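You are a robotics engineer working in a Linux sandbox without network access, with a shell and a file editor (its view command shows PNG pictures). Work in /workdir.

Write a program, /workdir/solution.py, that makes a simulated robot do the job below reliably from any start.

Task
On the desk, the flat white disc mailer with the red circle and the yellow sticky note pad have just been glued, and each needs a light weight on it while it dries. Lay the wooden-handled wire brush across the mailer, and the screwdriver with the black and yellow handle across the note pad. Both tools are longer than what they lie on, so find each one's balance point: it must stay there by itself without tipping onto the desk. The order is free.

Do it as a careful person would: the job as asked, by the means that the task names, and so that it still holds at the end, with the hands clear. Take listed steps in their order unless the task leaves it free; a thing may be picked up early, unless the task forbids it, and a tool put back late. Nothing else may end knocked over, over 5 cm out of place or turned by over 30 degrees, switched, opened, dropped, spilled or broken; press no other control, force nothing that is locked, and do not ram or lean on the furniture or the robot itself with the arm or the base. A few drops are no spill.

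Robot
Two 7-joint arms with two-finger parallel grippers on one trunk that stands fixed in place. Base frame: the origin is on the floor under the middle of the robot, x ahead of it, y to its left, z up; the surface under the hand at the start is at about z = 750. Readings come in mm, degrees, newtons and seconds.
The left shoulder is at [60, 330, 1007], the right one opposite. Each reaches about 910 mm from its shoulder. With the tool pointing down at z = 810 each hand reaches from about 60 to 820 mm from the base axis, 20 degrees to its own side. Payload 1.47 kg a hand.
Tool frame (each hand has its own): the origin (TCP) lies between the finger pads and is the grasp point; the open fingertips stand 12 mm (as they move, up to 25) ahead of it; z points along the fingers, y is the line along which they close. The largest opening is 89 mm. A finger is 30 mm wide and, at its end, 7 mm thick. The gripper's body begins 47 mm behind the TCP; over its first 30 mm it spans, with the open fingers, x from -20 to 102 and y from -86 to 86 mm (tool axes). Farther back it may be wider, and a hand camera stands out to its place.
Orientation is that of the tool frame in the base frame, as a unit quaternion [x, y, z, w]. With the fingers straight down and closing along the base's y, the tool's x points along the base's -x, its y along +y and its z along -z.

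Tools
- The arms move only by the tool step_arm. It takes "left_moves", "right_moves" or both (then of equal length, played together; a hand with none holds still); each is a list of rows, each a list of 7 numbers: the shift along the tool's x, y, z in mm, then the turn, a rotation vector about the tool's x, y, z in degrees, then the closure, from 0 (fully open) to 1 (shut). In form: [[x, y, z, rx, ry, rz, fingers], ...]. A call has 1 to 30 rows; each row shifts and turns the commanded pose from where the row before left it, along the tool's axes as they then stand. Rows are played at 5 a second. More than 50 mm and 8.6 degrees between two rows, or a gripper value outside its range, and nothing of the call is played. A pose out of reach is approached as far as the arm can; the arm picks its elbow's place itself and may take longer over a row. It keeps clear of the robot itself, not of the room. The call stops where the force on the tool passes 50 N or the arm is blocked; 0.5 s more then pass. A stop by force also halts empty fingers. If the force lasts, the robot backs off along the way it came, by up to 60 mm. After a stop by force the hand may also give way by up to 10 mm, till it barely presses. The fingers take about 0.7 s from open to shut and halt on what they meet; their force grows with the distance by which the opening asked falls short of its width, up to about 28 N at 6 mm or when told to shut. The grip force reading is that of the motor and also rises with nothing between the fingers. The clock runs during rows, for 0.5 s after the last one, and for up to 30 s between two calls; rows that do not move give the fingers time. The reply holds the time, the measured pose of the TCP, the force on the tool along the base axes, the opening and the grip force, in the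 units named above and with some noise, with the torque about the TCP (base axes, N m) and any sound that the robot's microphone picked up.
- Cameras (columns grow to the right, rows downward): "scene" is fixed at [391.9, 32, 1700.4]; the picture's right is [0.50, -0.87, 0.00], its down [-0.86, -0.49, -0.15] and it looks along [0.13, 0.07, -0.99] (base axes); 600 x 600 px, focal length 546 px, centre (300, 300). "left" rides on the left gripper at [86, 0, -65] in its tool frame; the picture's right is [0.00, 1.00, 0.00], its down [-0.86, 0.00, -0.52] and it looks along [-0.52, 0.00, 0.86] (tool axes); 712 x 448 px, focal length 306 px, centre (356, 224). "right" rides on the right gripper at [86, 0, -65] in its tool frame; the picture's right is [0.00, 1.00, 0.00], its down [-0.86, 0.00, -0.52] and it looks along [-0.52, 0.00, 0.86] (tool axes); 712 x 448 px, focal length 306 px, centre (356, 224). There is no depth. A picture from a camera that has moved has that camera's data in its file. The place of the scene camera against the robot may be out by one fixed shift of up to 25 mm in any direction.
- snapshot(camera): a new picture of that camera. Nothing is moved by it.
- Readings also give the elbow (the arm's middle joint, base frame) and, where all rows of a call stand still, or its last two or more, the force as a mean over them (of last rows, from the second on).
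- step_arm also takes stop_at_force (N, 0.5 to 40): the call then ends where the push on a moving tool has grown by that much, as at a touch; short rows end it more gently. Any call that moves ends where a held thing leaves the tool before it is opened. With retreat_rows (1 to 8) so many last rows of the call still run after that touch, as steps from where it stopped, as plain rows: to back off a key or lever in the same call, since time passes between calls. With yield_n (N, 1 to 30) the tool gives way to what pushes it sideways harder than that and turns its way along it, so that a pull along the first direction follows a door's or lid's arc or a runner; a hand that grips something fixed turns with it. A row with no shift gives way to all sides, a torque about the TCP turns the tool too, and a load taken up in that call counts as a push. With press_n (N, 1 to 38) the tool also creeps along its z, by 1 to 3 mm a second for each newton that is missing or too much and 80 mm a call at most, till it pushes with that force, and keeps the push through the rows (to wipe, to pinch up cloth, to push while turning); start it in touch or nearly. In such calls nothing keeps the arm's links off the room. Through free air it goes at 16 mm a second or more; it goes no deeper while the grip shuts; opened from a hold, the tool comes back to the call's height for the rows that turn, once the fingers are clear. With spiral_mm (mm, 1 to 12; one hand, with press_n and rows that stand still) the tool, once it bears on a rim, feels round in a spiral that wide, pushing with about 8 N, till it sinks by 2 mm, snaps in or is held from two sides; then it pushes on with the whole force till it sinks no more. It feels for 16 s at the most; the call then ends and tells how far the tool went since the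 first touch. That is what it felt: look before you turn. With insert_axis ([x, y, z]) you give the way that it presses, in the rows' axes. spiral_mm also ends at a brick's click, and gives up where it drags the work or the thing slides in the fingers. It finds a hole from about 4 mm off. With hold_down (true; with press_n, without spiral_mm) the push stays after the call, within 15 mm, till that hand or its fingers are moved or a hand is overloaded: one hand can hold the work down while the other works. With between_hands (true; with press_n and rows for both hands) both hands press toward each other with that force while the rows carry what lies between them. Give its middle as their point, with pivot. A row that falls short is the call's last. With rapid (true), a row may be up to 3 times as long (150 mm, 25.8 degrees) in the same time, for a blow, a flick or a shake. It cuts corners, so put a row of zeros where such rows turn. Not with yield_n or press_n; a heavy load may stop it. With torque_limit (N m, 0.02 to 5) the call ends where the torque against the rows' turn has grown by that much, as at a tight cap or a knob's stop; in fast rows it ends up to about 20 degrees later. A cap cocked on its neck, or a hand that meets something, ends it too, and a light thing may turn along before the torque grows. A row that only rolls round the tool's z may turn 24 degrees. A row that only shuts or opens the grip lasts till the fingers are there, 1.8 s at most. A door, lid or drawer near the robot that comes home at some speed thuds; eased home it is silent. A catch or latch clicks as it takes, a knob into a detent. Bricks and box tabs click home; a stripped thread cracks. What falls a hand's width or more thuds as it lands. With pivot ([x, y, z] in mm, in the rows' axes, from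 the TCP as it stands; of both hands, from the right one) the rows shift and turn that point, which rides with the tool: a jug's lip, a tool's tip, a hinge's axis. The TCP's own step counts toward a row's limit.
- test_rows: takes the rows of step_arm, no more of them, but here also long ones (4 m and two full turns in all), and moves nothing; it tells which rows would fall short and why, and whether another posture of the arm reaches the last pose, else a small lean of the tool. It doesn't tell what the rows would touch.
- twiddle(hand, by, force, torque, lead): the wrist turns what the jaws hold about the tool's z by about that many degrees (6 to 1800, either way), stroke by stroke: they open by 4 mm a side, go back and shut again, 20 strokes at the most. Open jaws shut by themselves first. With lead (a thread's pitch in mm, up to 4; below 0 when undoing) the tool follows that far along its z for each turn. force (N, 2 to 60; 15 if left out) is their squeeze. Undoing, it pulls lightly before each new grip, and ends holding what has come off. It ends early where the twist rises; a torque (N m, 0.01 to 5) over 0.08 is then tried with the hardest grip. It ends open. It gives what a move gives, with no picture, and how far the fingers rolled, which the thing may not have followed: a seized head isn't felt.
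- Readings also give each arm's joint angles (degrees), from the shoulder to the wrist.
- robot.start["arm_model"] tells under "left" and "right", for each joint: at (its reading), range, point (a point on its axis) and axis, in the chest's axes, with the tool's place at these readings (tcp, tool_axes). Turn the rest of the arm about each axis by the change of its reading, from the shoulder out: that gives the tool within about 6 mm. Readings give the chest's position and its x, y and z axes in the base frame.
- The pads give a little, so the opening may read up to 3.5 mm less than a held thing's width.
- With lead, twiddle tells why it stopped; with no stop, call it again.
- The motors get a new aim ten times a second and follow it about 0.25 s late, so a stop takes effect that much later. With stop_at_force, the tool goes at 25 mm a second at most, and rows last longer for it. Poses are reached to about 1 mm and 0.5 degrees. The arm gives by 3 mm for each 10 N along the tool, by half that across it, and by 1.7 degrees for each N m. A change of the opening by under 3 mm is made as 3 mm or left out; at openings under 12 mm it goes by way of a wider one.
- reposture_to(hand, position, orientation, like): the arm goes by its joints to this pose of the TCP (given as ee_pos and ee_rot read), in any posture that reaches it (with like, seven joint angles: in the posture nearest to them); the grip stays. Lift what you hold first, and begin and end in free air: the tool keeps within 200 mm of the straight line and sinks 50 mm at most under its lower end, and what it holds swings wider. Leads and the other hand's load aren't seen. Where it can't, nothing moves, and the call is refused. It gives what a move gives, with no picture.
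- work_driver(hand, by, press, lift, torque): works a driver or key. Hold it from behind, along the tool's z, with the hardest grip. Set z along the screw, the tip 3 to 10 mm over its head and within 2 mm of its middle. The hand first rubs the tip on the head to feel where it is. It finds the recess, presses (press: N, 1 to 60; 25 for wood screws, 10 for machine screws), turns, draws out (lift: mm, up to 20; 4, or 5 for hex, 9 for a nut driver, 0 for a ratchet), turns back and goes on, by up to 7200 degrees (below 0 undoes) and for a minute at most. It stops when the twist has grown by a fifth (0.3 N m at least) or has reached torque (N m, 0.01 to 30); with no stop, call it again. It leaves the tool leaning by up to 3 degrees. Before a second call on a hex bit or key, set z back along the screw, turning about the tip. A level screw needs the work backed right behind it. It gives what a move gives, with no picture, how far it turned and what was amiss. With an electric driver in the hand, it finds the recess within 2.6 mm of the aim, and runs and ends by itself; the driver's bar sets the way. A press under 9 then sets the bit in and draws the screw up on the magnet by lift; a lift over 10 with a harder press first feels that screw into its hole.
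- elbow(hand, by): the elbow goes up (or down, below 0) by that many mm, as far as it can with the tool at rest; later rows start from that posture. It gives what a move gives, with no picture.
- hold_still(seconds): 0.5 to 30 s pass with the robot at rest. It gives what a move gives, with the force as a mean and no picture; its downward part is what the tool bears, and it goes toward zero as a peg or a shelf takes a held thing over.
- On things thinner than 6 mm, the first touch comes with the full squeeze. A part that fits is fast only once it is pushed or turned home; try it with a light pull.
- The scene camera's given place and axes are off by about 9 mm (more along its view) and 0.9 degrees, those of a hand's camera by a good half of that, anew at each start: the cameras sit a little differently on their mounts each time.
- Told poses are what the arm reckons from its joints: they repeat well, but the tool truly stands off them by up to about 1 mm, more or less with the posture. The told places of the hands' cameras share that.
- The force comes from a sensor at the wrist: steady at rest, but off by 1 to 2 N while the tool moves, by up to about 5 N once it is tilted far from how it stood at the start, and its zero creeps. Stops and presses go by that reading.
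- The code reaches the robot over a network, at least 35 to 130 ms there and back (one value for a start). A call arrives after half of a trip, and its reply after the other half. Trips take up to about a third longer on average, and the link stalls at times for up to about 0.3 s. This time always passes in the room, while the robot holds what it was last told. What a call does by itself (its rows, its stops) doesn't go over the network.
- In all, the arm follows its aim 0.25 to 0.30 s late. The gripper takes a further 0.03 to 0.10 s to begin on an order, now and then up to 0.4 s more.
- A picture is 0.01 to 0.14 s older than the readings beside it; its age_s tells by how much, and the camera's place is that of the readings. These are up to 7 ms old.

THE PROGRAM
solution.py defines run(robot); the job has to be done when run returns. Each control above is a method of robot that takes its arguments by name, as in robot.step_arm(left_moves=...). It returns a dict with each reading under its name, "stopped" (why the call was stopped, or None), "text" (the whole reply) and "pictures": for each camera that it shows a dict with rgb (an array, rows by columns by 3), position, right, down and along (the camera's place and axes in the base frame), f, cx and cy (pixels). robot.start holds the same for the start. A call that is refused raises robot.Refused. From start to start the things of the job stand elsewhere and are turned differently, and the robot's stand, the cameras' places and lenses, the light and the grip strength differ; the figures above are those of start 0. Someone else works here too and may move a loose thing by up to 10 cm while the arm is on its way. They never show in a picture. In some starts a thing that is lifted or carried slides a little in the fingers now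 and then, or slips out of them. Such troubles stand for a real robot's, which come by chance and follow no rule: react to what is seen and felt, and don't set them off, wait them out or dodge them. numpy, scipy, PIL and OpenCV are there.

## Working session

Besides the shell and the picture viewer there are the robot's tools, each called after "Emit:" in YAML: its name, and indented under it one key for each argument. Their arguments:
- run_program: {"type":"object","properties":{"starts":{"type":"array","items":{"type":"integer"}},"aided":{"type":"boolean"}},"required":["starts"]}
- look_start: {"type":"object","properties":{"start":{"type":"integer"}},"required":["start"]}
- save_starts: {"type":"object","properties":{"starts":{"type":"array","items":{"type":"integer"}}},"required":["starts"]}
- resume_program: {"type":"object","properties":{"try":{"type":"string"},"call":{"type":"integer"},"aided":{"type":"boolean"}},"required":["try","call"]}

Start 0 reads:
t: 0.0
left_ee_pos: [455.6, 319.6, 1001.0]
left_ee_rot: [-0.001, 1.0, 0.0, 0.0]
left_wrist_force: [0.0, 0.0, 0.0]
left_moment: [0.0, 0.0, 0.0]
left_grip_width: 88.7
left_grip_force: 0.0
left_joint angles: [67.0, -29.9, -55.0, 126.1, -25.2, 73.8, -156.5]
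left_elbow: [53.1, 456.9, 1276.1]
right_ee_pos: [456.3, -76.4, 1030.5]
right_ee_rot: [0.0, 1.0, 0.0, 0.0]
right_wrist_force: [0.0, 0.0, 0.0]
right_moment: [0.0, 0.0, 0.0]
right_grip_width: 88.7
right_grip_force: 0.2
right_joint angles: [28.5, -1.6, 4.0, 108.3, 0.1, 73.3, -147.5]
right_elbow: [97.0, -305.9, 1301.1]
chest position: [0.1, -0.0, 1007.0]
chest axes: [[1.0, 0.0, 0.0], [0.0, 1.0, 0.0], [0.0, 0.0, 1.0]]
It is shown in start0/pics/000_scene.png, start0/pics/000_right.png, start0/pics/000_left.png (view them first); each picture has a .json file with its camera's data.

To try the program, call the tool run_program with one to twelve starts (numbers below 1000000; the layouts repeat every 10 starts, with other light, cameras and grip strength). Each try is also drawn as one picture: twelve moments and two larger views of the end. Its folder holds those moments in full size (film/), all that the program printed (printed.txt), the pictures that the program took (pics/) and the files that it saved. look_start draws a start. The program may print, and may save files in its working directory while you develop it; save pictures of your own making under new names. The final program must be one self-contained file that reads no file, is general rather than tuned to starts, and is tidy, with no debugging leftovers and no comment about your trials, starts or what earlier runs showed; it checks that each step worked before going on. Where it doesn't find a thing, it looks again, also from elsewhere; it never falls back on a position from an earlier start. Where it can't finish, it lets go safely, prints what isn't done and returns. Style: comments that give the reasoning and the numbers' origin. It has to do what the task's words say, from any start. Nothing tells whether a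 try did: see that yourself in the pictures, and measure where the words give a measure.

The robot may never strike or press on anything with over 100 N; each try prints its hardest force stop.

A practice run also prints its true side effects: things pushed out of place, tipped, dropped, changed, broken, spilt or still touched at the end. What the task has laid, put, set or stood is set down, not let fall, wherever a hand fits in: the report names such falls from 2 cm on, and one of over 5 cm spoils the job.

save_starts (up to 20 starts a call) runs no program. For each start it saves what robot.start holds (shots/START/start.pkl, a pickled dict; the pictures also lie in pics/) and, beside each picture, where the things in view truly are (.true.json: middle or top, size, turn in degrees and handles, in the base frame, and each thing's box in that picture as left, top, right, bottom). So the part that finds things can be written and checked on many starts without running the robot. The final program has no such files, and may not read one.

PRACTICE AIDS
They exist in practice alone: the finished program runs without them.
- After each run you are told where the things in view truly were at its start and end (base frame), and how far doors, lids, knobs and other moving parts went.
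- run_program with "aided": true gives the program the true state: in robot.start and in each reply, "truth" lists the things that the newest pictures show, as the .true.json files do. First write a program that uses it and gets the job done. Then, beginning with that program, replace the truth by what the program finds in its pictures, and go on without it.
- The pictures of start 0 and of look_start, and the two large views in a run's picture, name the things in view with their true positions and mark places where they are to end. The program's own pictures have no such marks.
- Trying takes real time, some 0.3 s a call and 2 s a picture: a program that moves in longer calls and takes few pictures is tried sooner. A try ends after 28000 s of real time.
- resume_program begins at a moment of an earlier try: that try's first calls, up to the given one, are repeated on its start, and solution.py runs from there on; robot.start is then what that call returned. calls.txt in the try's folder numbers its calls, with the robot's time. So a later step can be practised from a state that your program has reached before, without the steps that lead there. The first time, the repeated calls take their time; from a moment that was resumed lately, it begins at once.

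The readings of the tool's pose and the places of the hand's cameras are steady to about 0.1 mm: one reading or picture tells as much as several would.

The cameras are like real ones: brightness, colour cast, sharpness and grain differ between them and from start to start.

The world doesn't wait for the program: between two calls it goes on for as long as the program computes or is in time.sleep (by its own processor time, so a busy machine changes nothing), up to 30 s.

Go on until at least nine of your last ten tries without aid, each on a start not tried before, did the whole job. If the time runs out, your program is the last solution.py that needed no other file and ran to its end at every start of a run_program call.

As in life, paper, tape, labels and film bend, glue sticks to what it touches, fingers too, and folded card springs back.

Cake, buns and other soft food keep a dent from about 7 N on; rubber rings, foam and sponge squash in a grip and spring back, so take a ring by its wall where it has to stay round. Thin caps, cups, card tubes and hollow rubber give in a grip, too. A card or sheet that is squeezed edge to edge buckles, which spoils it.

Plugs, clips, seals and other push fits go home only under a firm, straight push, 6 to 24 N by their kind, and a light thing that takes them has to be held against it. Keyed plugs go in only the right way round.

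```bash
cd /workdir; ls -laR . | head -50; cat start0/pics/*.json; nproc; python3 -c "import cv2, scipy, numpy; print(cv2.__version__, scipy.__version__, numpy.__version__)"; pip list 2>/dev/null
```

```text
.:
total 16
drwxr-xr-x  4 agent agent 4096 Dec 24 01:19 .
drwxr-xr-x 22 root  root  4096 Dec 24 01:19 ..
drwxr-xr-x  2 agent agent 4096 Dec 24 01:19 pics
drwxr-xr-x  3 agent agent 4096 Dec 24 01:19 start0

./pics:
total 8
drwxr-xr-x 2 agent agent 4096 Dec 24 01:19 .
drwxr-xr-x 4 agent agent 4096 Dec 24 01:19 ..

./start0:
total 12
drwxr-xr-x 3 agent agent 4096 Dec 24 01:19 .
drwxr-xr-x 4 agent agent 4096 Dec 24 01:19 ..
drwxr-xr-x 2 agent agent 4096 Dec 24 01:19 pics

./start0/pics:
total 1412
drwxr-xr-x 2 agent agent   4096 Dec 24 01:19 .
drwxr-xr-x 3 agent agent   4096 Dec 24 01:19 ..
-rw-r--r-- 1 agent agent    191 Jan  1  1970 000_left.json
-rw-r--r-- 1 agent agent 364844 Jan  1  1970 000_left.png
-rw-r--r-- 1 agent agent    193 Jan  1  1970 000_right.json
-rw-r--r-- 1 agent agent 420240 Jan  1  1970 000_right.png
-rw-r--r-- 1 agent agent    195 Jan  1  1970 000_scene.json
-rw-r--r-- 1 agent agent 631922 Jan  1  1970 000_scene.png
{"position": [368.4, 320.0, 1066.4], "right": [-0.0023, 1.0, -0.0], "down": [0.8559, 0.0019, 0.5172], "along": [0.5172, 0.0012, -0.8559], "f": 306.0, "cx": 356.0, "cy": 224.0, "age_s": 0.044}{"position": [370.2, -77.5, 1095.2], "right": [-0.0005, 1.0, 0.0005], "down": [0.8558, 0.0002, 0.5175], "along": [0.5175, 0.0007, -0.8558], "f": 306.0, "cx": 356.0, "cy": 224.0, "age_s": 0.049}{"position": [391.9, 32.0, 1700.4], "right": [0.5003, -0.8659, 0.0], "down": [-0.8566, -0.4949, -0.1462], "along": [0.1266, 0.0731, -0.9893], "f": 546.4, "cx": 300.0, "cy": 300.0, "age_s": 0.052}2
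4.12.0 1.16.1 2.3.5
```

View /workdir/start0/pics/000_scene.png

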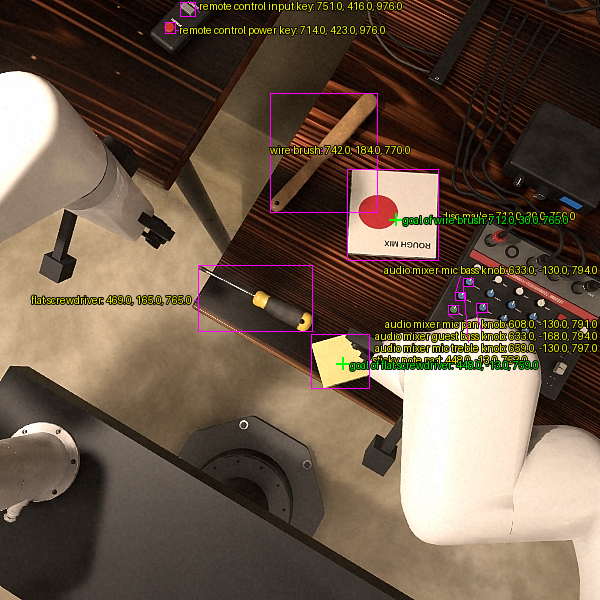

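View /workdir/start0/pics/000_right.png

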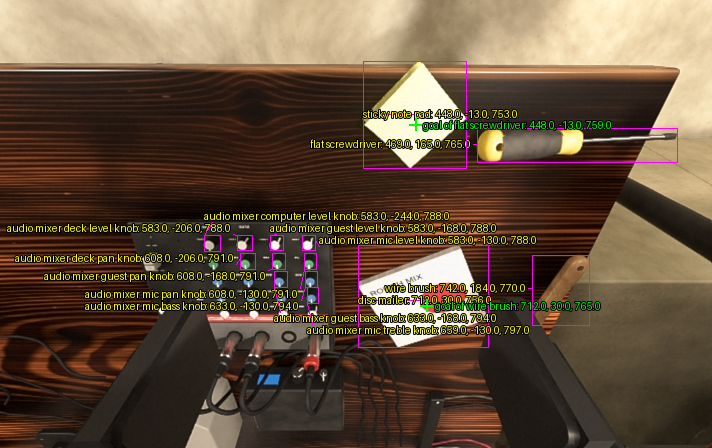

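View /workdir/start0/pics/000_left.png

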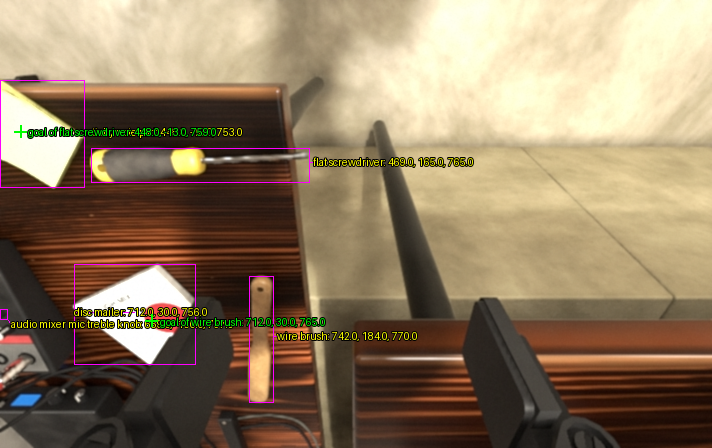

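Emit:
save_starts:
  starts: [0,1,2,3,4,5,6,7,8,9,10,11,12,13,14,15,16,17,18,19]

```text
shots/0: start.pkl, pics/000_scene.true.json, pics/000_right.true.json, pics/000_left.true.json
shots/1: start.pkl, pics/000_scene.true.json, pics/000_right.true.json, pics/000_left.true.json
shots/2: start.pkl, pics/000_scene.true.json, pics/000_right.true.json, pics/000_left.true.json
shots/3: start.pkl, pics/000_scene.true.json, pics/000_right.true.json, pics/000_left.true.json
shots/4: start.pkl, pics/000_scene.true.json, pics/000_right.true.json, pics/000_left.true.json
shots/5: start.pkl, pics/000_scene.true.json, pics/000_right.true.json, pics/000_left.true.json
shots/6: start.pkl, pics/000_scene.true.json, pics/000_right.true.json, pics/000_left.true.json
shots/7: start.pkl, pics/000_scene.true.json, pics/000_right.true.json, pics/000_left.true.json
shots/8: start.pkl, pics/000_scene.true.json, pics/000_right.true.json, pics/000_left.true.json
shots/9: start.pkl, pics/000_scene.true.json, pics/000_right.true.json, pics/000_left.true.json
shots/10: start.pkl, pics/000_scene.true.json, pics/000_right.true.json, pics/000_left.true.json
shots/11: start.pkl, pics/000_scene.true.json, pics/000_right.true.json, pics/000_left.true.json
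shots/12: start.pkl, pics/000_scene.true.json, pics/000_right.true.json, pics/000_left.true.json
shots/13: start.pkl, pics/000_scene.true.json, pics/000_right.true.json, pics/000_left.true.json
shots/14: start.pkl, pics/000_scene.true.json, pics/000_right.true.json, pics/000_left.true.json
shots/15: start.pkl, pics/000_scene.true.json, pics/000_right.true.json, pics/000_left.true.json
shots/16: start.pkl, pics/000_scene.true.json, pics/000_right.true.json, pics/000_left.true.json
shots/17: start.pkl, pics/000_scene.true.json, pics/000_right.true.json, pics/000_left.true.json
shots/18: start.pkl, pics/000_scene.true.json, pics/000_right.true.json, pics/000_left.true.json
shots/19: start.pkl, pics/000_scene.true.json, pics/000_right.true.json, pics/000_left.true.json
```

```bash
cd /workdir; ls shots/0 shots/0/pics; cat shots/0/pics/000_scene.true.json; echo; python3 -c "
import pickle
s=pickle.load(open('shots/0/start.pkl','rb'))
for k,v in s.items():
    if k=='pictures':
        for c,p in v.items(): print(c,{a:(b if a!='rgb' else (b.shape,b.dtype)) for a,b in p.items()})
    else: print(k,':',v)
"
python3 -c "
import pickle,numpy as np
from PIL import Image
for j in range(0,10,4):
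    ims=[pickle.load(open(f'shots/{i}/start.pkl','rb'))['pictures']['scene']['rgb'] for i in range(j,j+4)]
    print([i.shape for i in ims])
    Image.fromarray(np.vstack([np.hstack(ims[:2]),np.hstack(ims[2:])])).save(f'/tmp/m{j}.png')
"
```

```text
shots/0:
pics
start.pkl

shots/0/pics:
000_left.json
000_left.png
000_left.true.json
000_right.json
000_right.png
000_right.true.json
000_scene.json
000_scene.png
000_scene.true.json
{"time_s": 0.0, "things": [{"name": "flat screwdriver", "centre": [469.0, 165.0, 765.0], "size": [214.0, 34.0, 31.0], "yaw": 92.0, "tilt": 0, "foot_top_z": [750.0, 781.0], "handles": [[472.0, 105.0, 765.0]], "box": [198, 265, 312, 331]}, {"name": "sticky note pad", "centre": [448.0, -13.0, 753.0], "size": [76.0, 76.0, 6.0], "yaw": -44.0, "tilt": 0, "foot_top_z": [750.0, 756.0], "box": [311, 334, 369, 388]}, {"name": "wire brush", "centre": [742.0, 184.0, 770.0], "size": [266.0, 30.0, 40.0], "yaw": -10.0, "tilt": 0, "foot_top_z": [750.0, 790.0], "handles": [[667.0, 198.0, 783.0]], "box": [270, 93, 377, 212]}, {"name": "disc mailer", "centre": [712.0, 30.0, 756.0], "size": [150.0, 150.0, 12.0], "yaw": 116.0, "tilt": 0, "foot_top_z": [750.0, 762.0], "box": [347, 169, 438, 260]}, {"name": "audio mixer mic level knob", "centre": [583.0, -130.0, 788.0], "handles": [[583.0, -130.0, 790.0]], "moves": "turns", "axis": [0.11, 0.0, -0.99], "pivot": [584.0, -130.0, 781.0], "now": 0.0, "shut_open": [0.0, 270.0]}, {"name": "remote control power key", "centre": [714.0, 423.0, 976.0], "moves": "slides", "axis": [0.0, 0.0, -1.0], "now": -0.0, "shut_open": [0.0, 3.0], "box": [165, 22, 175, 33]}, {"name": "audio mixer guest level knob", "centre": [583.0, -168.0, 788.0], "handles": [[583.0, -168.0, 790.0]], "moves": "turns", "axis": [0.11, 0.0, -0.99], "pivot": [584.0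, -168.0, 781.0], "now": 0.0, "shut_open": [0.0, 270.0]}, {"name": "audio mixer mic pan knob", "centre": [608.0, -130.0, 791.0], "handles": [[608.0, -130.0, 793.0]], "moves": "turns", "axis": [0.11, 0.0, -0.99], "pivot": [609.0, -130.0, 784.0], "now": 135.0, "shut_open": [0.0, 270.0], "box": [448, 305, 458, 314]}, {"name": "audio mixer guest pan knob", "centre": [608.0, -168.0, 791.0], "handles": [[608.0, -168.0, 793.0]], "moves": "turns", "axis": [0.11, 0.0, -0.99], "pivot": [609.0, -168.0, 784.0], "now": 135.0, "shut_open": [0.0, 270.0]}, {"name": "audio mixer mic bass knob", "centre": [633.0, -130.0, 794.0], "handles": [[633.0, -130.0, 795.0]], "moves": "turns", "axis": [0.11, 0.0, -0.99], "pivot": [634.0, -130.0, 786.0], "now": 135.0, "shut_open": [0.0, 270.0], "box": [455, 292, 465, 300]}, {"name": "audio mixer deck level knob", "centre": [583.0, -206.0, 788.0], "handles": [[583.0, -206.0, 790.0]], "moves": "turns", "axis": [0.11, 0.0, -0.99], "pivot": [584.0, -206.0, 781.0], "now": 0.0, "shut_open": [0.0, 270.0]}, {"name": "audio mixer guest bass knob", "centre": [633.0, -168.0, 794.0], "handles": [[633.0, -168.0, 795.0]], "moves": "turns", "axis": [0.11, 0.0, -0.99], "pivot": [634.0, -168.0, 786.0], "now": 135.0, "shut_open": [0.0, 270.0], "box": [476, 303, 487, 312]}, {"name": "audio mixer deck pan knob", "centre": [608.0, -206.0, 791.0], "handles": [[608.0, -206.0, 793.0]], "moves": "turns", "axis": [0.11, 0.0, -0.99], "pivot": [609.0, -206.0, 784.0], "now": 135.0, "shut_open": [0.0, 270.0]}, {"name": "remote control input key", "centre": [751.0, 416.0, 976.0], "moves": "slides", "axis": [0.0, 0.0, -1.0], "now": -0.0, "shut_open": [0.0, 3.0], "box": [180, 2, 195, 16]}, {"name": "audio mixer mic treble knob", "centre": [659.0, -130.0, 797.0], "handles": [[659.0,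 -130.0, 798.0]], "moves": "turns", "axis": [0.11, 0.0, -0.99], "pivot": [660.0, -130.0, 789.0], "now": 135.0, "shut_open": [0.0, 270.0], "box": [463, 278, 473, 286]}, {"name": "audio mixer computer level knob", "centre": [583.0, -244.0, 788.0], "handles": [[583.0, -244.0, 790.0]], "moves": "turns", "axis": [0.11, 0.0, -0.99], "pivot": [584.0, -244.0, 781.0], "now": 135.0, "shut_open": [0.0, 270.0]}]}
stopped : None
text : t: 0.0
left_ee_pos: [455.6, 319.6, 1001.0]
left_ee_rot: [-0.001, 1.0, 0.0, 0.0]
left_wrist_force: [0.0, 0.0, 0.0]
left_moment: [0.0, 0.0, 0.0]
left_grip_width: 88.7
left_grip_force: 0.0
left_joint angles: [67.0, -29.9, -55.0, 126.1, -25.2, 73.8, -156.5]
left_elbow: [53.1, 456.9, 1276.1]
right_ee_pos: [456.3, -76.4, 1030.5]
right_ee_rot: [0.0, 1.0, 0.0, 0.0]
right_wrist_force: [0.0, 0.0, 0.0]
right_moment: [0.0, 0.0, 0.0]
right_grip_width: 88.7
right_grip_force: 0.2
right_joint angles: [28.5, -1.6, 4.0, 108.3, 0.1, 73.3, -147.5]
right_elbow: [97.0, -305.9, 1301.1]
chest position: [0.1, -0.0, 1007.0]
chest axes: [[1.0, 0.0, 0.0], [0.0, 1.0, 0.0], [0.0, 0.0, 1.0]]
t : 0.0
left_ee_pos : [455.6, 319.6, 1001.0]
left_ee_rot : [-0.001, 1.0, 0.0, 0.0]
left_wrist_force : [0.0, 0.0, 0.0]
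left_moment : [0.0, 0.0, 0.0]
left_grip_width : 88.7
left_grip_force : 0.0
left_joint angles : [67.0, -29.9, -55.0, 126.1, -25.2, 73.8, -156.5]
left_elbow : [53.1, 456.9, 1276.1]
right_ee_pos : [456.3, -76.4, 1030.5]
right_ee_rot : [0.0, 1.0, 0.0, 0.0]
right_wrist_force : [0.0, 0.0, 0.0]
right_moment : [0.0, 0.0, 0.0]
right_grip_width : 88.7
right_grip_force : 0.2
right_joint angles : [28.5, -1.6, 4.0, 108.3, 0.1, 73.3, -147.5]
right_elbow : [97.0, -305.9, 1301.1]
chest position : [0.1, -0.0, 1007.0]
chest axes : [[1.0, 0.0, 0.0], [0.0, 1.0, 0.0], [0.0, 0.0, 1.0]]
scene {'position': array([ 391.9,   32. , 1700.4]), 'right': array([ 0.5003, -0.8659,  0.    ]), 'down': array([-0.8566, -0.4949, -0.1462]), 'along': array([ 0.1266,  0.0731, -0.9893]), 'f': 546.4, 'cx': 300.0, 'cy': 300.0, 'age_s': 0.052, 'rgb': ((600, 600, 3), dtype('uint8'))}
right {'position': array([ 370.2,  -77.5, 1095.2]), 'right': array([-5.e-04,  1.e+00,  5.e-04]), 'down': array([8.558e-01, 2.000e-04, 5.175e-01]), 'along': array([ 5.175e-01,  7.000e-04, -8.558e-01]), 'f': 306.0, 'cx': 356.0, 'cy': 224.0, 'age_s': 0.049, 'rgb': ((448, 712, 3), dtype('uint8'))}
left {'position': array([ 368.4,  320. , 1066.4]), 'right': array([-0.0023,  1.    , -0.    ]), 'down': array([0.8559, 0.0019, 0.5172]), 'along': array([ 0.5172,  0.0012, -0.8559]), 'f': 306.0, 'cx': 356.0, 'cy': 224.0, 'age_s': 0.044, 'rgb': ((448, 712, 3), dtype('uint8'))}
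arm_model : {'left': {'at': [66.96, -29.94, -55.04, 126.06, -25.2, 73.8, -156.53], 'range': [[-175.0, 175.0], [-116.0, 118.0], [-175.0, 175.0], [-3.0, 181.0], [-175.0, 175.0], [-95.0, 178.0], [-175.0, 175.0]], 'point': [[60.0, 330.0, 0.0], [60.0, 330.0, 0.0], [2.8, 464.6, 253.9], [52.6, 457.4, 268.9], [385.6, 349.7, 240.7], [385.6, 349.7, 240.7], [455.4, 319.6, 143.7]], 'axis': [[0.0, 0.0, -1.0], [0.9202, 0.3914, 0.0], [0.1954, -0.4593, -0.8665], [0.2494, 0.8778, -0.4091], [-0.8817, 0.3805, 0.2789], [0.3961, 0.9182, -0.0003], [0.0, 0.0003, 1.0]], 'slides': [False, False, False, False, False, False, False], 'tcp': [455.4, 319.5, -6.1], 'tool_axes': [[-1.0, -0.0023, 0.0], [-0.0023, 1.0, -0.0003], [0.0, -0.0003, -1.0]]}, 'right': {'at': [28.5, -1.64, 4.04, 108.32, 0.13, 73.32, -147.52], 'range': [[-175.0, 175.0], [-116.0, 118.0], [-175.0, 175.0], [-3.0, 181.0], [-175.0, 175.0], [-95.0, 178.0], [-175.0, 175.0]], 'point': [[60.0, -330.0, 0.0], [60.0, -330.0, 0.0], [52.6, -334.0, 292.9], [96.9, -305.8, 294.4], [392.3, -117.4, 270.3], [392.3, -117.4, 270.3], [456.4, -76.6, 173.3]], 'axis': [[0.0, 0.0, 1.0], [-0.4771, 0.8789, 0.0], [-0.0252, -0.0137, 0.9996], [-0.5377, 0.8431, -0.002], [0.8079, 0.5146, -0.287], [-0.5372, 0.8435, 0.0002], [-0.0001, 0.0002, -1.0]], 'slides': [False, False, False, False, False, False, False], 'tcp': [456.3, -76.6, 23.5], 'tool_axes': [[-1.0, -0.0003, 0.0001], [-0.0003, 1.0, 0.0002], [-0.0001, 0.0002, -1.0]]}}
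[(600, 600, 3), (600, 600, 3), (600, 600, 3), (600, 600, 3)]
[(600, 600, 3), (600, 600, 3), (600, 600, 3), (600, 600, 3)]
[(600, 600, 3), (600, 600, 3), (600, 600, 3), (600, 600, 3)]
```

View /tmp/m0.png

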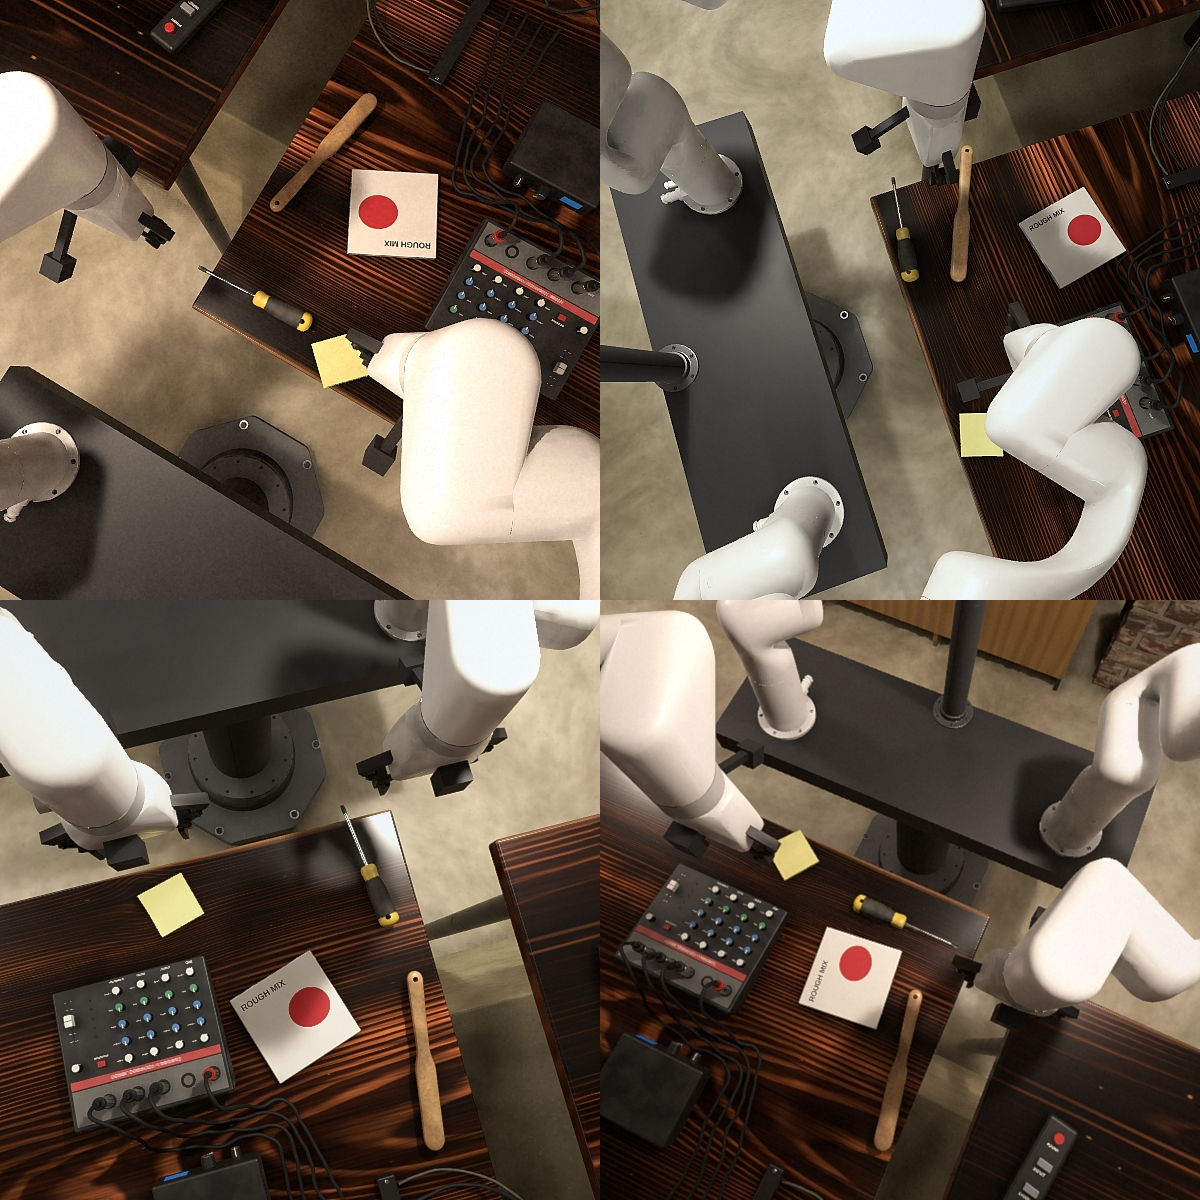

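View /tmp/m4.png

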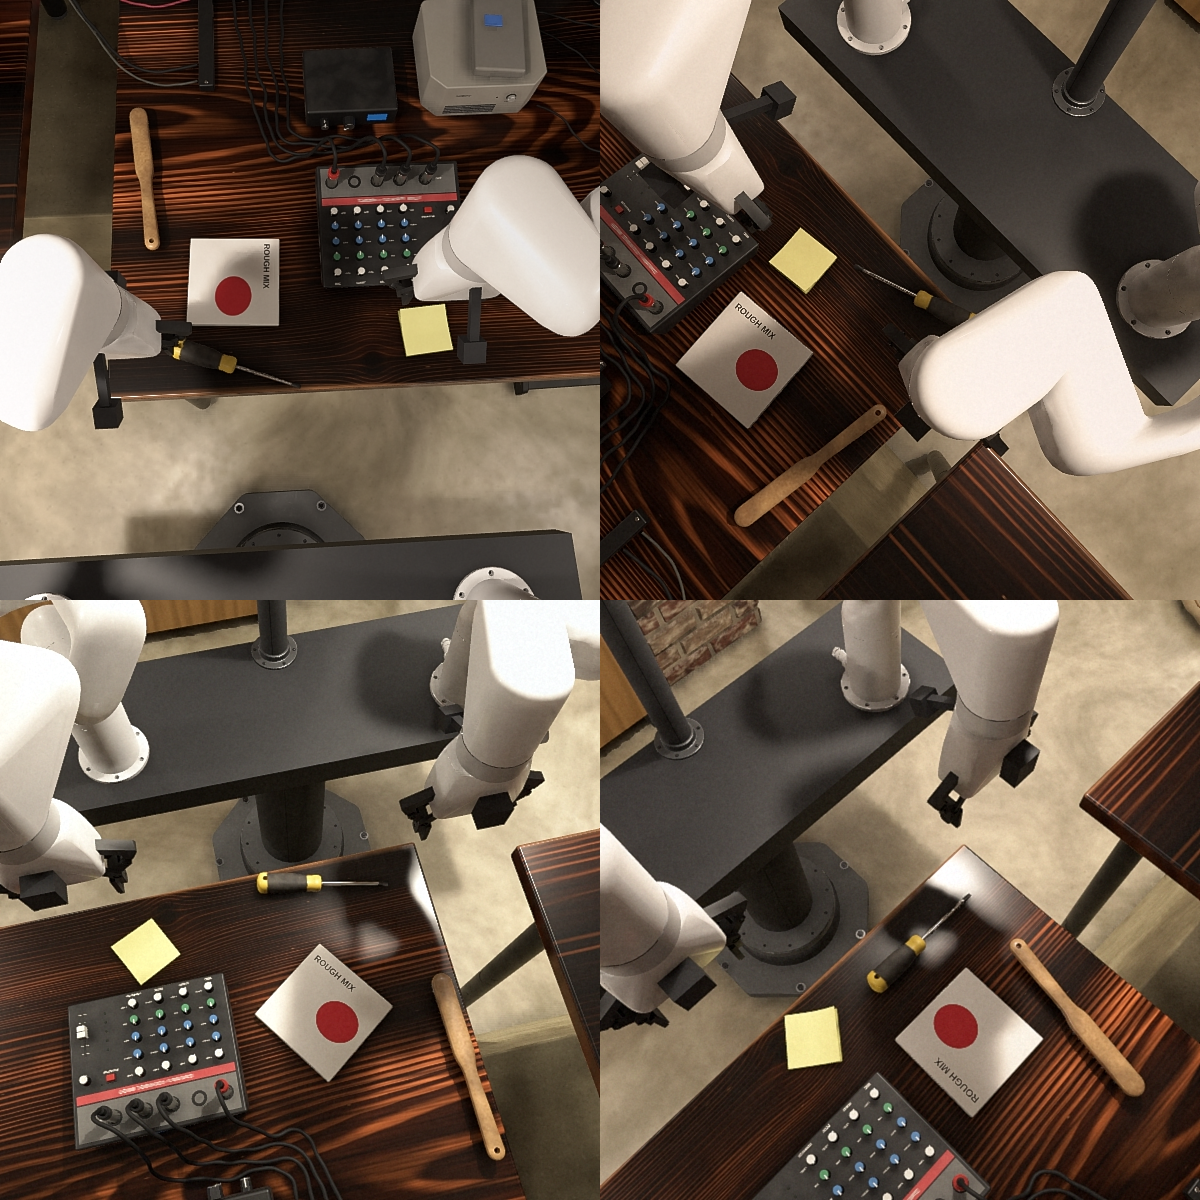

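View /tmp/m8.png

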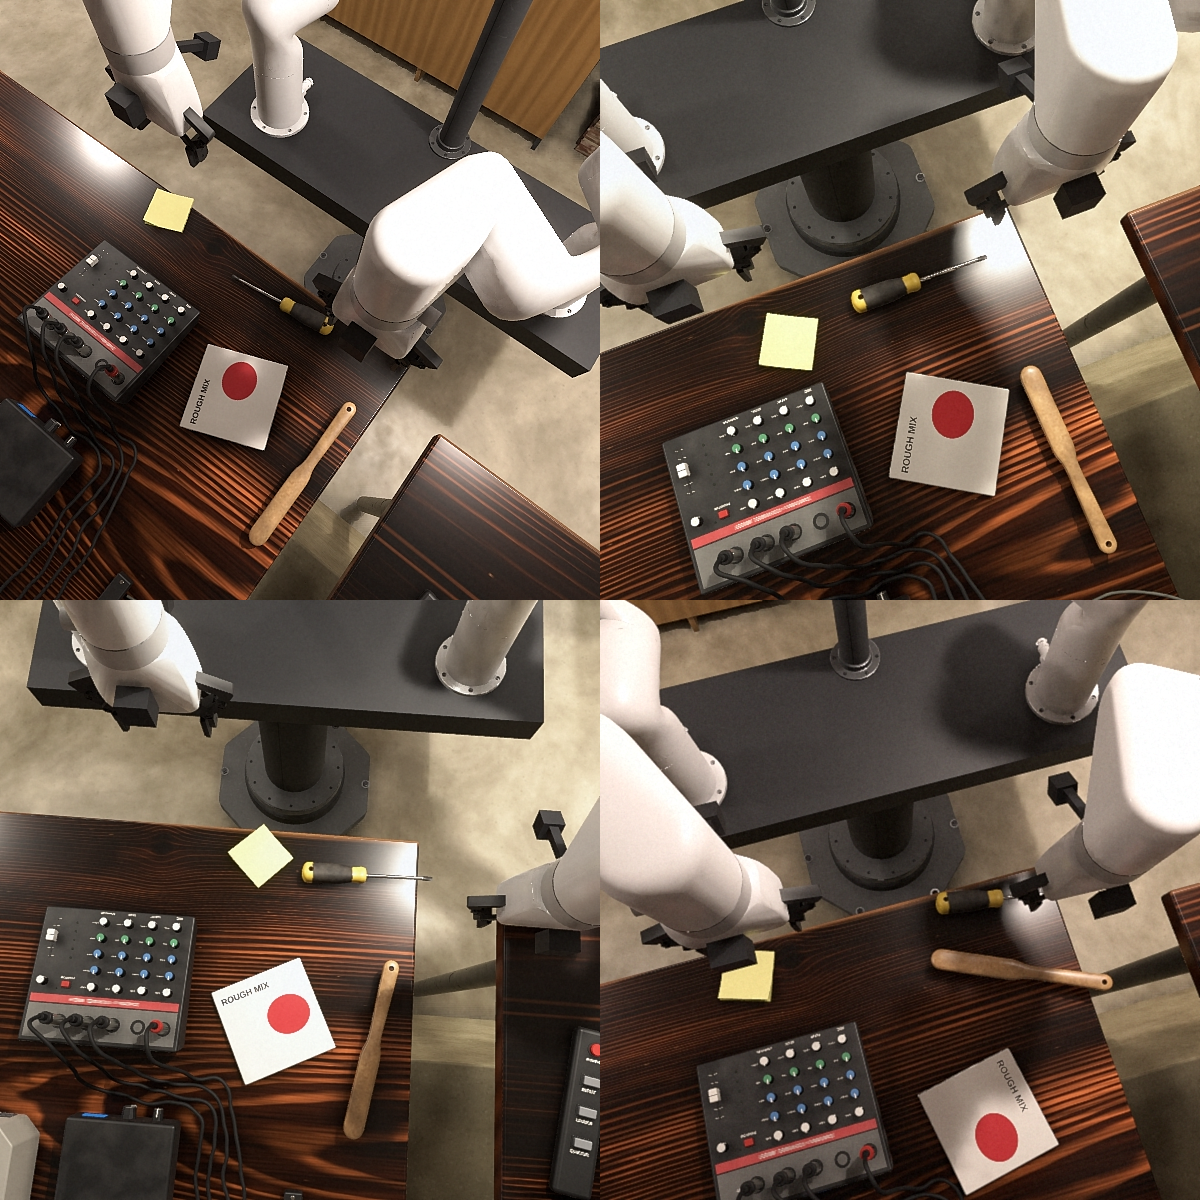

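```bash
cd /workdir; python3 -c "
import json,pickle
for i in range(20):
    s=pickle.load(open(f'shots/{i}/start.pkl','rb'))
    print('---',i,s['left_ee_pos'],s['left_ee_rot'],s['right_ee_pos'],s['right_ee_rot'],s['chest position'],s['pictures']['scene']['position'],s['pictures']['scene']['f'],s['pictures']['left']['f'],s['pictures']['right']['f'])
    d={}
    for c in ['scene','left','right']:
        for t in json.load(open(f'shots/{i}/pics/000_{c}.true.json'))['things']: d[t['name']]=t
    for n,t in sorted(d.items()):
        if 'size' in t or 'mic level' in n or 'power key' in n: print('  ',n,t['centre'],t.get('size'),t.get('yaw'),t.get('tilt'),t.get('foot_top_z'),t.get('handles'))
"
```

```text
--- 0 [455.6, 319.6, 1001.0] [-0.001, 1.0, 0.0, 0.0] [456.3, -76.4, 1030.5] [0.0, 1.0, 0.0, 0.0] [0.1, -0.0, 1007.0] [ 391.9   32.  1700.4] 546.4 306.0 306.0
   audio mixer mic level knob [583.0, -130.0, 788.0] None None None None [[583.0, -130.0, 790.0]]
   disc mailer [712.0, 30.0, 756.0] [150.0, 150.0, 12.0] 116.0 0 [750.0, 762.0] None
   flat screwdriver [469.0, 165.0, 765.0] [214.0, 34.0, 31.0] 92.0 0 [750.0, 781.0] [[472.0, 105.0, 765.0]]
   remote control power key [714.0, 423.0, 976.0] None None None None None
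   sticky note pad [448.0, -13.0, 753.0] [76.0, 76.0, 6.0] -44.0 0 [750.0, 756.0] None
   wire brush [742.0, 184.0, 770.0] [266.0, 30.0, 40.0] -10.0 0 [750.0, 790.0] [[667.0, 198.0, 783.0]]
--- 1 [439.6, 144.3, 1008.0] [0.0, 1.0, 0.0, 0.0] [463.8, -198.9, 979.0] [0.001, 1.0, 0.0, 0.0] [-0.0, -0.1, 1006.9] [ 284.1 -161.3 1698.6] 500.8 306.0 306.0
   audio mixer mic level knob [533.0, -180.0, 788.0] None None None None [[533.0, -180.0, 790.0]]
   disc mailer [697.0, -8.0, 756.0] [150.0, 150.0, 12.0] 11.0 0 [750.0, 762.0] None
   flat screwdriver [389.0, 116.0, 765.0] [214.0, 34.0, 31.0] 81.0 0 [750.0, 781.0] [[380.0, 57.0, 765.0]]
   sticky note pad [400.0, -300.0, 753.0] [76.0, 76.0, 6.0] 73.0 0 [750.0, 756.0] None
   wire brush [506.0, 99.0, 770.0] [266.0, 30.0, 40.0] -114.0 0 [750.0, 790.0] [[537.0, 169.0, 783.0]]
--- 2 [428.1, 175.0, 1027.5] [0.001, 1.0, 0.001, 0.0] [433.7, -161.5, 1066.9] [0.0, 1.0, 0.0, 0.001] [0.2, 0.0, 1007.1] [ 634.6  -35.  1760.2] 622.7 306.0 306.0
   audio mixer mic level knob [583.0, -180.0, 788.0] None None None None [[583.0, -180.0, 790.0]]
   disc mailer [689.0, -41.0, 756.0] [150.0, 150.0, 12.0] 108.0 0 [750.0, 762.0] None
   flat screwdriver [483.0, 131.0, 765.0] [214.0, 34.0, 31.0] -173.0 0 [750.0, 781.0] [[543.0, 138.0, 765.0]]
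   sticky note pad [469.0, -189.0, 753.0] [76.0, 76.0, 6.0] -74.0 0 [750.0, 756.0] None
   wire brush [803.0, 134.0, 770.0] [266.0, 30.0, 40.0] -9.0 0 [750.0, 790.0] [[728.0, 145.0, 783.0]]
--- 3 [465.0, 290.4, 969.9] [0.0, 1.0, 0.003, 0.002] [444.8, -128.0, 1057.3] [0.0, 1.0, 0.0, 0.0] [0.0, 0.1, 1006.9] [ 584.6  176.9 1714.3] 491.2 306.0 306.0
   audio mixer mic level knob [483.0, -130.0, 788.0] None None None None [[483.0, -130.0, 790.0]]
   disc mailer [521.0, 54.0, 756.0] [150.0, 150.0, 12.0] -174.0 0 [750.0, 762.0] None
   flat screwdriver [387.0, 106.0, 765.0] [214.0, 34.0, 31.0] 91.0 0 [750.0, 781.0] [[388.0, 46.0, 765.0]]
   remote control [685.0, 410.0, 963.0] [45.0, 190.0, 17.0] 80.0 0 [955.0, 972.0] None
   remote control power key [614.0, 423.0, 976.0] None None None None None
   sticky note pad [351.0, -159.0, 753.0] [76.0, 76.0, 6.0] -34.0 0 [750.0, 756.0] None
   wire brush [629.0, 202.0, 770.0] [266.0, 30.0, 40.0] 11.0 0 [750.0, 790.0] [[554.0, 187.0, 783.0]]
--- 4 [437.8, 149.4, 994.2] [0.0, 1.0, 0.0, -0.001] [485.5, -241.2, 1004.1] [0.001, 1.0, 0.0, 0.001] [-0.1, 0.3, 1006.8] [ 277.   -38.2 1748.9] 610.6 306.0 306.0
   audio mixer mic level knob [583.0, -130.0, 788.0] None None None None [[583.0, -130.0, 790.0]]
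   disc mailer [586.0, 41.0, 756.0] [150.0, 150.0, 12.0] 177.0 0 [750.0, 762.0] None
   flat screwdriver [442.0, 39.0, 765.0] [214.0, 34.0, 31.0] -110.0 0 [750.0, 781.0] [[462.0, 96.0, 765.0]]
   sticky note pad [488.0, -270.0, 753.0] [76.0, 76.0, 6.0] 95.0 0 [750.0, 756.0] None
   wire brush [775.0, 186.0, 770.0] [266.0, 30.0, 40.0] 7.0 0 [750.0, 790.0] [[700.0, 177.0, 783.0]]
--- 5 [422.6, 188.0, 1013.1] [0.001, 1.0, 0.0, 0.0] [443.5, -132.3, 1047.4] [0.0, 1.0, 0.0, 0.0] [0.0, -0.0, 1006.9] [ 460.4  155.2 1711.1] 609.0 306.0 306.0
   audio mixer mic level knob [483.0, -180.0, 788.0] None None None None [[483.0, -180.0, 790.0]]
   disc mailer [597.0, -41.0, 756.0] [150.0, 150.0, 12.0] 97.0 0 [750.0, 762.0] None
   flat screwdriver [339.0, 66.0, 765.0] [214.0, 34.0, 31.0] -70.0 0 [750.0, 781.0] [[318.0, 123.0, 765.0]]
   mixer mic plug [634.0, -180.0, 832.0] [18.0, 23.0, 67.0] -90.0 0 [798.0, 865.0] None
   sticky note pad [428.0, -96.0, 753.0] [76.0, 76.0, 6.0] 98.0 0 [750.0, 756.0] None
   wire brush [624.0, 147.0, 770.0] [266.0, 30.0, 40.0] -6.0 0 [750.0, 790.0] [[548.0, 155.0, 783.0]]
--- 6 [442.1, 136.9, 1009.4] [0.0, 1.0, 0.0, 0.0] [450.5, -330.5, 1056.4] [0.0, 1.0, 0.0, 0.0] [-0.1, 0.1, 1006.9] [ 761.2 -136.  1738.6] 627.8 306.0 306.0
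   audio mixer mic level knob [533.0, -230.0, 788.0] None None None None [[533.0, -230.0, 790.0]]
   disc mailer [599.0, -67.0, 756.0] [150.0, 150.0, 12.0] 36.0 0 [750.0, 762.0] None
   flat screwdriver [396.0, -21.0, 765.0] [214.0, 34.0, 31.0] 79.0 0 [750.0, 781.0] [[384.0, -80.0, 765.0]]
   sticky note pad [446.0, -320.0, 753.0] [76.0, 76.0, 6.0] -62.0 0 [750.0, 756.0] None
   wire brush [719.0, 117.0, 770.0] [266.0, 30.0, 40.0] -179.0 0 [750.0, 790.0] [[795.0, 118.0, 783.0]]
--- 7 [437.7, 150.1, 1008.6] [0.0, 1.0, 0.001, -0.001] [397.8, -237.4, 1053.1] [0.002, 1.0, 0.0, -0.002] [-0.1, 0.1, 1006.8] [ 672.7 -204.6 1684.2] 619.7 306.0 306.0
   audio mixer mic level knob [583.0, -180.0, 788.0] None None None None [[583.0, -180.0, 790.0]]
   disc mailer [622.0, -32.0, 756.0] [150.0, 150.0, 12.0] 180.0 0 [750.0, 762.0] None
   flat screwdriver [470.0, 30.0, 765.0] [214.0, 34.0, 31.0] 90.0 0 [750.0, 781.0] [[470.0, -30.0, 765.0]]
   sticky note pad [461.0, -188.0, 753.0] [76.0, 76.0, 6.0] 143.0 0 [750.0, 756.0] None
   wire brush [706.0, 94.0, 770.0] [266.0, 30.0, 40.0] -9.0 0 [750.0, 790.0] [[631.0, 106.0, 783.0]]
--- 8 [447.1, 122.4, 1036.1] [0.0, 1.0, 0.0, 0.001] [390.8, -249.2, 1076.5] [0.001, 1.0, 0.0, 0.001] [-0.0, 0.0, 1007.1] [ 636.7  161.8 1696.8] 525.0 306.0 306.0
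   audio mixer mic level knob [533.0, -180.0, 788.0] None None None None [[533.0, -180.0, 790.0]]
   disc mailer [588.0, -15.0, 756.0] [150.0, 150.0, 12.0] -158.0 0 [750.0, 762.0] None
   flat screwdriver [405.0, -58.0, 765.0] [214.0, 34.0, 31.0] -82.0 0 [750.0, 781.0] [[397.0, 2.0, 765.0]]
   remote control power key [664.0, 373.0, 976.0] None None None None None
   sticky note pad [387.0, -350.0, 753.0] [76.0, 76.0, 6.0] 23.0 0 [750.0, 756.0] None
   wire brush [616.0, 156.0, 770.0] [266.0, 30.0, 40.0] 0.0 0 [750.0, 790.0] [[540.0, 156.0, 783.0]]
--- 9 [440.7, 141.8, 1061.9] [0.002, 1.0, 0.003, 0.0] [409.0, -216.6, 1075.9] [0.0, 1.0, 0.0, 0.0] [-0.1, 0.1, 1006.9] [ 631.4  -71.9 1738.3] 659.9 306.0 306.0
   audio mixer mic level knob [533.0, -180.0, 788.0] None None None None [[533.0, -180.0, 790.0]]
   disc mailer [643.0, -13.0, 756.0] [150.0, 150.0, 12.0] 149.0 0 [750.0, 762.0] None
   flat screwdriver [420.0, 30.0, 765.0] [214.0, 34.0, 31.0] 90.0 0 [750.0, 781.0] [[420.0, -30.0, 765.0]]
   remote control power key [664.0, 373.0, 976.0] None None None None None
   sticky note pad [437.0, -184.0, 753.0] [76.0, 76.0, 6.0] -26.0 0 [750.0, 756.0] None
   wire brush [729.0, 125.0, 770.0] [266.0, 30.0, 40.0] -179.0 0 [750.0, 790.0] [[805.0, 127.0, 783.0]]
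--- 10 [560.7, 336.1, 971.7] [-0.001, 1.0, 0.0, 0.0] [376.7, -107.2, 1064.5] [0.0, 1.0, 0.0, 0.0] [-0.1, 0.1, 1006.9] [ 685.8   72.6 1701.1] 568.4 306.0 306.0
   audio mixer mic level knob [583.0, -130.0, 788.0] None None None None [[583.0, -130.0, 790.0]]
   disc mailer [712.0, 30.0, 756.0] [150.0, 150.0, 12.0] 116.0 0 [750.0, 762.0] None
   flat screwdriver [469.0, 165.0, 765.0] [214.0, 34.0, 31.0] 92.0 0 [750.0, 781.0] [[472.0, 105.0, 765.0]]
   remote control [785.0, 410.0, 963.0] [45.0, 190.0, 17.0] 80.0 0 [955.0, 972.0] None
   remote control power key [714.0, 423.0, 976.0] None None None None None
   sticky note pad [448.0, -13.0, 753.0] [76.0, 76.0, 6.0] -44.0 0 [750.0, 756.0] None
   wire brush [742.0, 184.0, 770.0] [266.0, 30.0, 40.0] -10.0 0 [750.0, 790.0] [[667.0, 198.0, 783.0]]
--- 11 [441.0, 140.3, 990.9] [0.0, 1.0, 0.0, 0.0] [406.1, -222.5, 1057.9] [0.0, 1.0, 0.0, 0.0] [-0.0, 0.2, 1007.1] [ 567.2 -116.3 1715.5] 601.3 306.0 306.0
   audio mixer mic level knob [533.0, -180.0, 788.0] None None None None [[533.0, -180.0, 790.0]]
   disc mailer [697.0, -8.0, 756.0] [150.0, 150.0, 12.0] 11.0 0 [750.0, 762.0] None
   flat screwdriver [389.0, 116.0, 765.0] [214.0, 34.0, 31.0] 81.0 0 [750.0, 781.0] [[380.0, 57.0, 765.0]]
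   sticky note pad [400.0, -300.0, 753.0] [76.0, 76.0, 6.0] 73.0 0 [750.0, 756.0] None
   wire brush [506.0, 99.0, 770.0] [266.0, 30.0, 40.0] -114.0 0 [750.0, 790.0] [[537.0, 169.0, 783.0]]
--- 12 [420.2, 193.5, 1068.6] [0.0, 1.0, 0.0, 0.0] [528.1, -221.3, 969.4] [0.002, 1.0, 0.001, 0.0] [-0.1, -0.0, 1007.0] [ 509.5 -139.7 1746.7] 617.5 306.0 306.0
   audio mixer mic level knob [583.0, -180.0, 788.0] None None None None [[583.0, -180.0, 790.0]]
   disc mailer [689.0, -41.0, 756.0] [150.0, 150.0, 12.0] 108.0 0 [750.0, 762.0] None
   flat screwdriver [483.0, 131.0, 765.0] [214.0, 34.0, 31.0] -173.0 0 [750.0, 781.0] [[543.0, 138.0, 765.0]]
   sticky note pad [469.0, -189.0, 753.0] [76.0, 76.0, 6.0] -74.0 0 [750.0, 756.0] None
   wire brush [803.0, 134.0, 770.0] [266.0, 30.0, 40.0] -9.0 0 [750.0, 790.0] [[728.0, 145.0, 783.0]]
--- 13 [401.6, 230.1, 1042.0] [0.0, 1.0, 0.0, 0.0] [448.2, -114.7, 1027.2] [0.0, 1.0, 0.0, 0.0] [0.0, 0.0, 1006.9] [ 162.3  -95.1 1700.1] 526.0 306.0 306.0
   audio mixer mic level knob [483.0, -130.0, 788.0] None None None None [[483.0, -130.0, 790.0]]
   disc mailer [521.0, 54.0, 756.0] [150.0, 150.0, 12.0] -174.0 0 [750.0, 762.0] None
   flat screwdriver [387.0, 106.0, 765.0] [214.0, 34.0, 31.0] 91.0 0 [750.0, 781.0] [[388.0, 46.0, 765.0]]
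   sticky note pad [351.0, -159.0, 753.0] [76.0, 76.0, 6.0] -34.0 0 [750.0, 756.0] None
   wire brush [629.0, 202.0, 770.0] [266.0, 30.0, 40.0] 11.0 0 [750.0, 790.0] [[554.0, 187.0, 783.0]]
--- 14 [488.1, 215.9, 966.3] [0.0, 1.0, 0.0, 0.0] [561.0, -263.6, 991.0] [0.001, 1.0, 0.001, 0.001] [-0.1, -0.0, 1007.1] [ 533.7   17.4 1790.9] 584.3 306.0 306.0
   disc mailer [586.0, 41.0, 756.0] [150.0, 150.0, 12.0] 177.0 0 [750.0, 762.0] None
   flat screwdriver [442.0, 39.0, 765.0] [214.0, 34.0, 31.0] -110.0 0 [750.0, 781.0] [[462.0, 96.0, 765.0]]
   sticky note pad [488.0, -270.0, 753.0] [76.0, 76.0, 6.0] 95.0 0 [750.0, 756.0] None
   wire brush [775.0, 186.0, 770.0] [266.0, 30.0, 40.0] 7.0 0 [750.0, 790.0] [[700.0, 177.0, 783.0]]
--- 15 [407.8, 218.9, 1058.2] [0.0, 1.0, 0.0, 0.0] [440.7, -140.8, 1048.3] [0.0, 1.0, -0.001, -0.001] [0.1, 0.1, 1007.0] [ 352.8   45.6 1714.4] 572.1 306.0 306.0
   audio mixer mic level knob [483.0, -180.0, 788.0] None None None None [[483.0, -180.0, 790.0]]
   disc mailer [597.0, -41.0, 756.0] [150.0, 150.0, 12.0] 97.0 0 [750.0, 762.0] None
   flat screwdriver [339.0, 66.0, 765.0] [214.0, 34.0, 31.0] -70.0 0 [750.0, 781.0] [[318.0, 123.0, 765.0]]
   remote control power key [614.0, 373.0, 976.0] None None None None None
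   sticky note pad [428.0, -96.0, 753.0] [76.0, 76.0, 6.0] 98.0 0 [750.0, 756.0] None
   wire brush [624.0, 147.0, 770.0] [266.0, 30.0, 40.0] -6.0 0 [750.0, 790.0] [[548.0, 155.0, 783.0]]
--- 16 [500.7, 144.8, 972.8] [0.0, 1.0, 0.0, 0.0] [484.7, -275.4, 1001.7] [0.001, 1.0, 0.001, -0.002] [-0.1, -0.0, 1007.0] [ 368.1 -106.7 1770.2] 575.2 306.0 306.0
   audio mixer mic level knob [533.0, -230.0, 788.0] None None None None [[533.0, -230.0, 790.0]]
   disc mailer [599.0, -67.0, 756.0] [150.0, 150.0, 12.0] 36.0 0 [750.0, 762.0] None
   flat screwdriver [396.0, -21.0, 765.0] [214.0, 34.0, 31.0] 79.0 0 [750.0, 781.0] [[384.0, -80.0, 765.0]]
   sticky note pad [446.0, -320.0, 753.0] [76.0, 76.0, 6.0] -62.0 0 [750.0, 756.0] None
   wire brush [719.0, 117.0, 770.0] [266.0, 30.0, 40.0] -179.0 0 [750.0, 790.0] [[795.0, 118.0, 783.0]]
--- 17 [488.3, 215.9, 1001.1] [0.0, 1.0, 0.0, 0.0] [425.6, -181.2, 1060.3] [0.0, 1.0, 0.0, 0.001] [-0.1, 0.0, 1006.9] [ 724.4  122.5 1662.1] 538.7 306.0 306.0
   audio mixer mic level knob [583.0, -180.0, 788.0] None None None None [[583.0, -180.0, 790.0]]
   disc mailer [622.0, -32.0, 756.0] [150.0, 150.0, 12.0] 180.0 0 [750.0, 762.0] None
   flat screwdriver [470.0, 30.0, 765.0] [214.0, 34.0, 31.0] 90.0 0 [750.0, 781.0] [[470.0, -30.0, 765.0]]
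   remote control [785.0, 360.0, 963.0] [45.0, 190.0, 17.0] 80.0 0 [955.0, 972.0] None
   remote control power key [714.0, 373.0, 976.0] None None None None None
   sticky note pad [461.0, -188.0, 753.0] [76.0, 76.0, 6.0] 143.0 0 [750.0, 756.0] None
   wire brush [706.0, 94.0, 770.0] [266.0, 30.0, 40.0] -9.0 0 [750.0, 790.0] [[631.0, 106.0, 783.0]]
--- 18 [376.4, 107.5, 1067.7] [0.0, 1.0, 0.0, 0.0] [405.7, -221.3, 1076.4] [0.0, 1.0, 0.001, 0.0] [0.1, -0.1, 1007.0] [ 717.9 -142.4 1717.2] 613.9 306.0 306.0
   audio mixer mic level knob [533.0, -180.0, 788.0] None None None None [[533.0, -180.0, 790.0]]
   disc mailer [588.0, -15.0, 756.0] [150.0, 150.0, 12.0] -158.0 0 [750.0, 762.0] None
   flat screwdriver [405.0, -58.0, 765.0] [214.0, 34.0, 31.0] -82.0 0 [750.0, 781.0] [[397.0, 2.0, 765.0]]
   sticky note pad [387.0, -350.0, 753.0] [76.0, 76.0, 6.0] 23.0 0 [750.0, 756.0] None
   wire brush [616.0, 156.0, 770.0] [266.0, 30.0, 40.0] 0.0 0 [750.0, 790.0] [[540.0, 156.0, 783.0]]
--- 19 [438.5, 147.9, 1024.9] [0.0, 1.0, 0.0, 0.0] [436.0, -154.1, 1035.7] [0.0, 1.0, 0.001, 0.0] [-0.1, 0.1, 1007.0] [ 623.6  -93.  1737.2] 698.9 306.0 306.0
   audio mixer mic level knob [533.0, -180.0, 788.0] None None None None [[533.0, -180.0, 790.0]]
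   disc mailer [643.0, -13.0, 756.0] [150.0, 150.0, 12.0] 149.0 0 [750.0, 762.0] None
   flat screwdriver [420.0, 30.0, 765.0] [214.0, 34.0, 31.0] 90.0 0 [750.0, 781.0] [[420.0, -30.0, 765.0]]
   sticky note pad [437.0, -184.0, 753.0] [76.0, 76.0, 6.0] -26.0 0 [750.0, 756.0] None
   wire brush [729.0, 125.0, 770.0] [266.0, 30.0, 40.0] -179.0 0 [750.0, 790.0] [[805.0, 127.0, 783.0]]
```

```bash
cd /workdir; python3 -c "
import pickle,numpy as np
from PIL import Image
rows=[]
for i in [1,11,6]:
    s=pickle.load(open(f'shots/{i}/start.pkl','rb'))['pictures']
    rows.append(np.hstack([s['right']['rgb'],s['left']['rgb']]))
Image.fromarray(np.vstack(rows)).save('/tmp/h.png')
"
```

```text
(no output)
```

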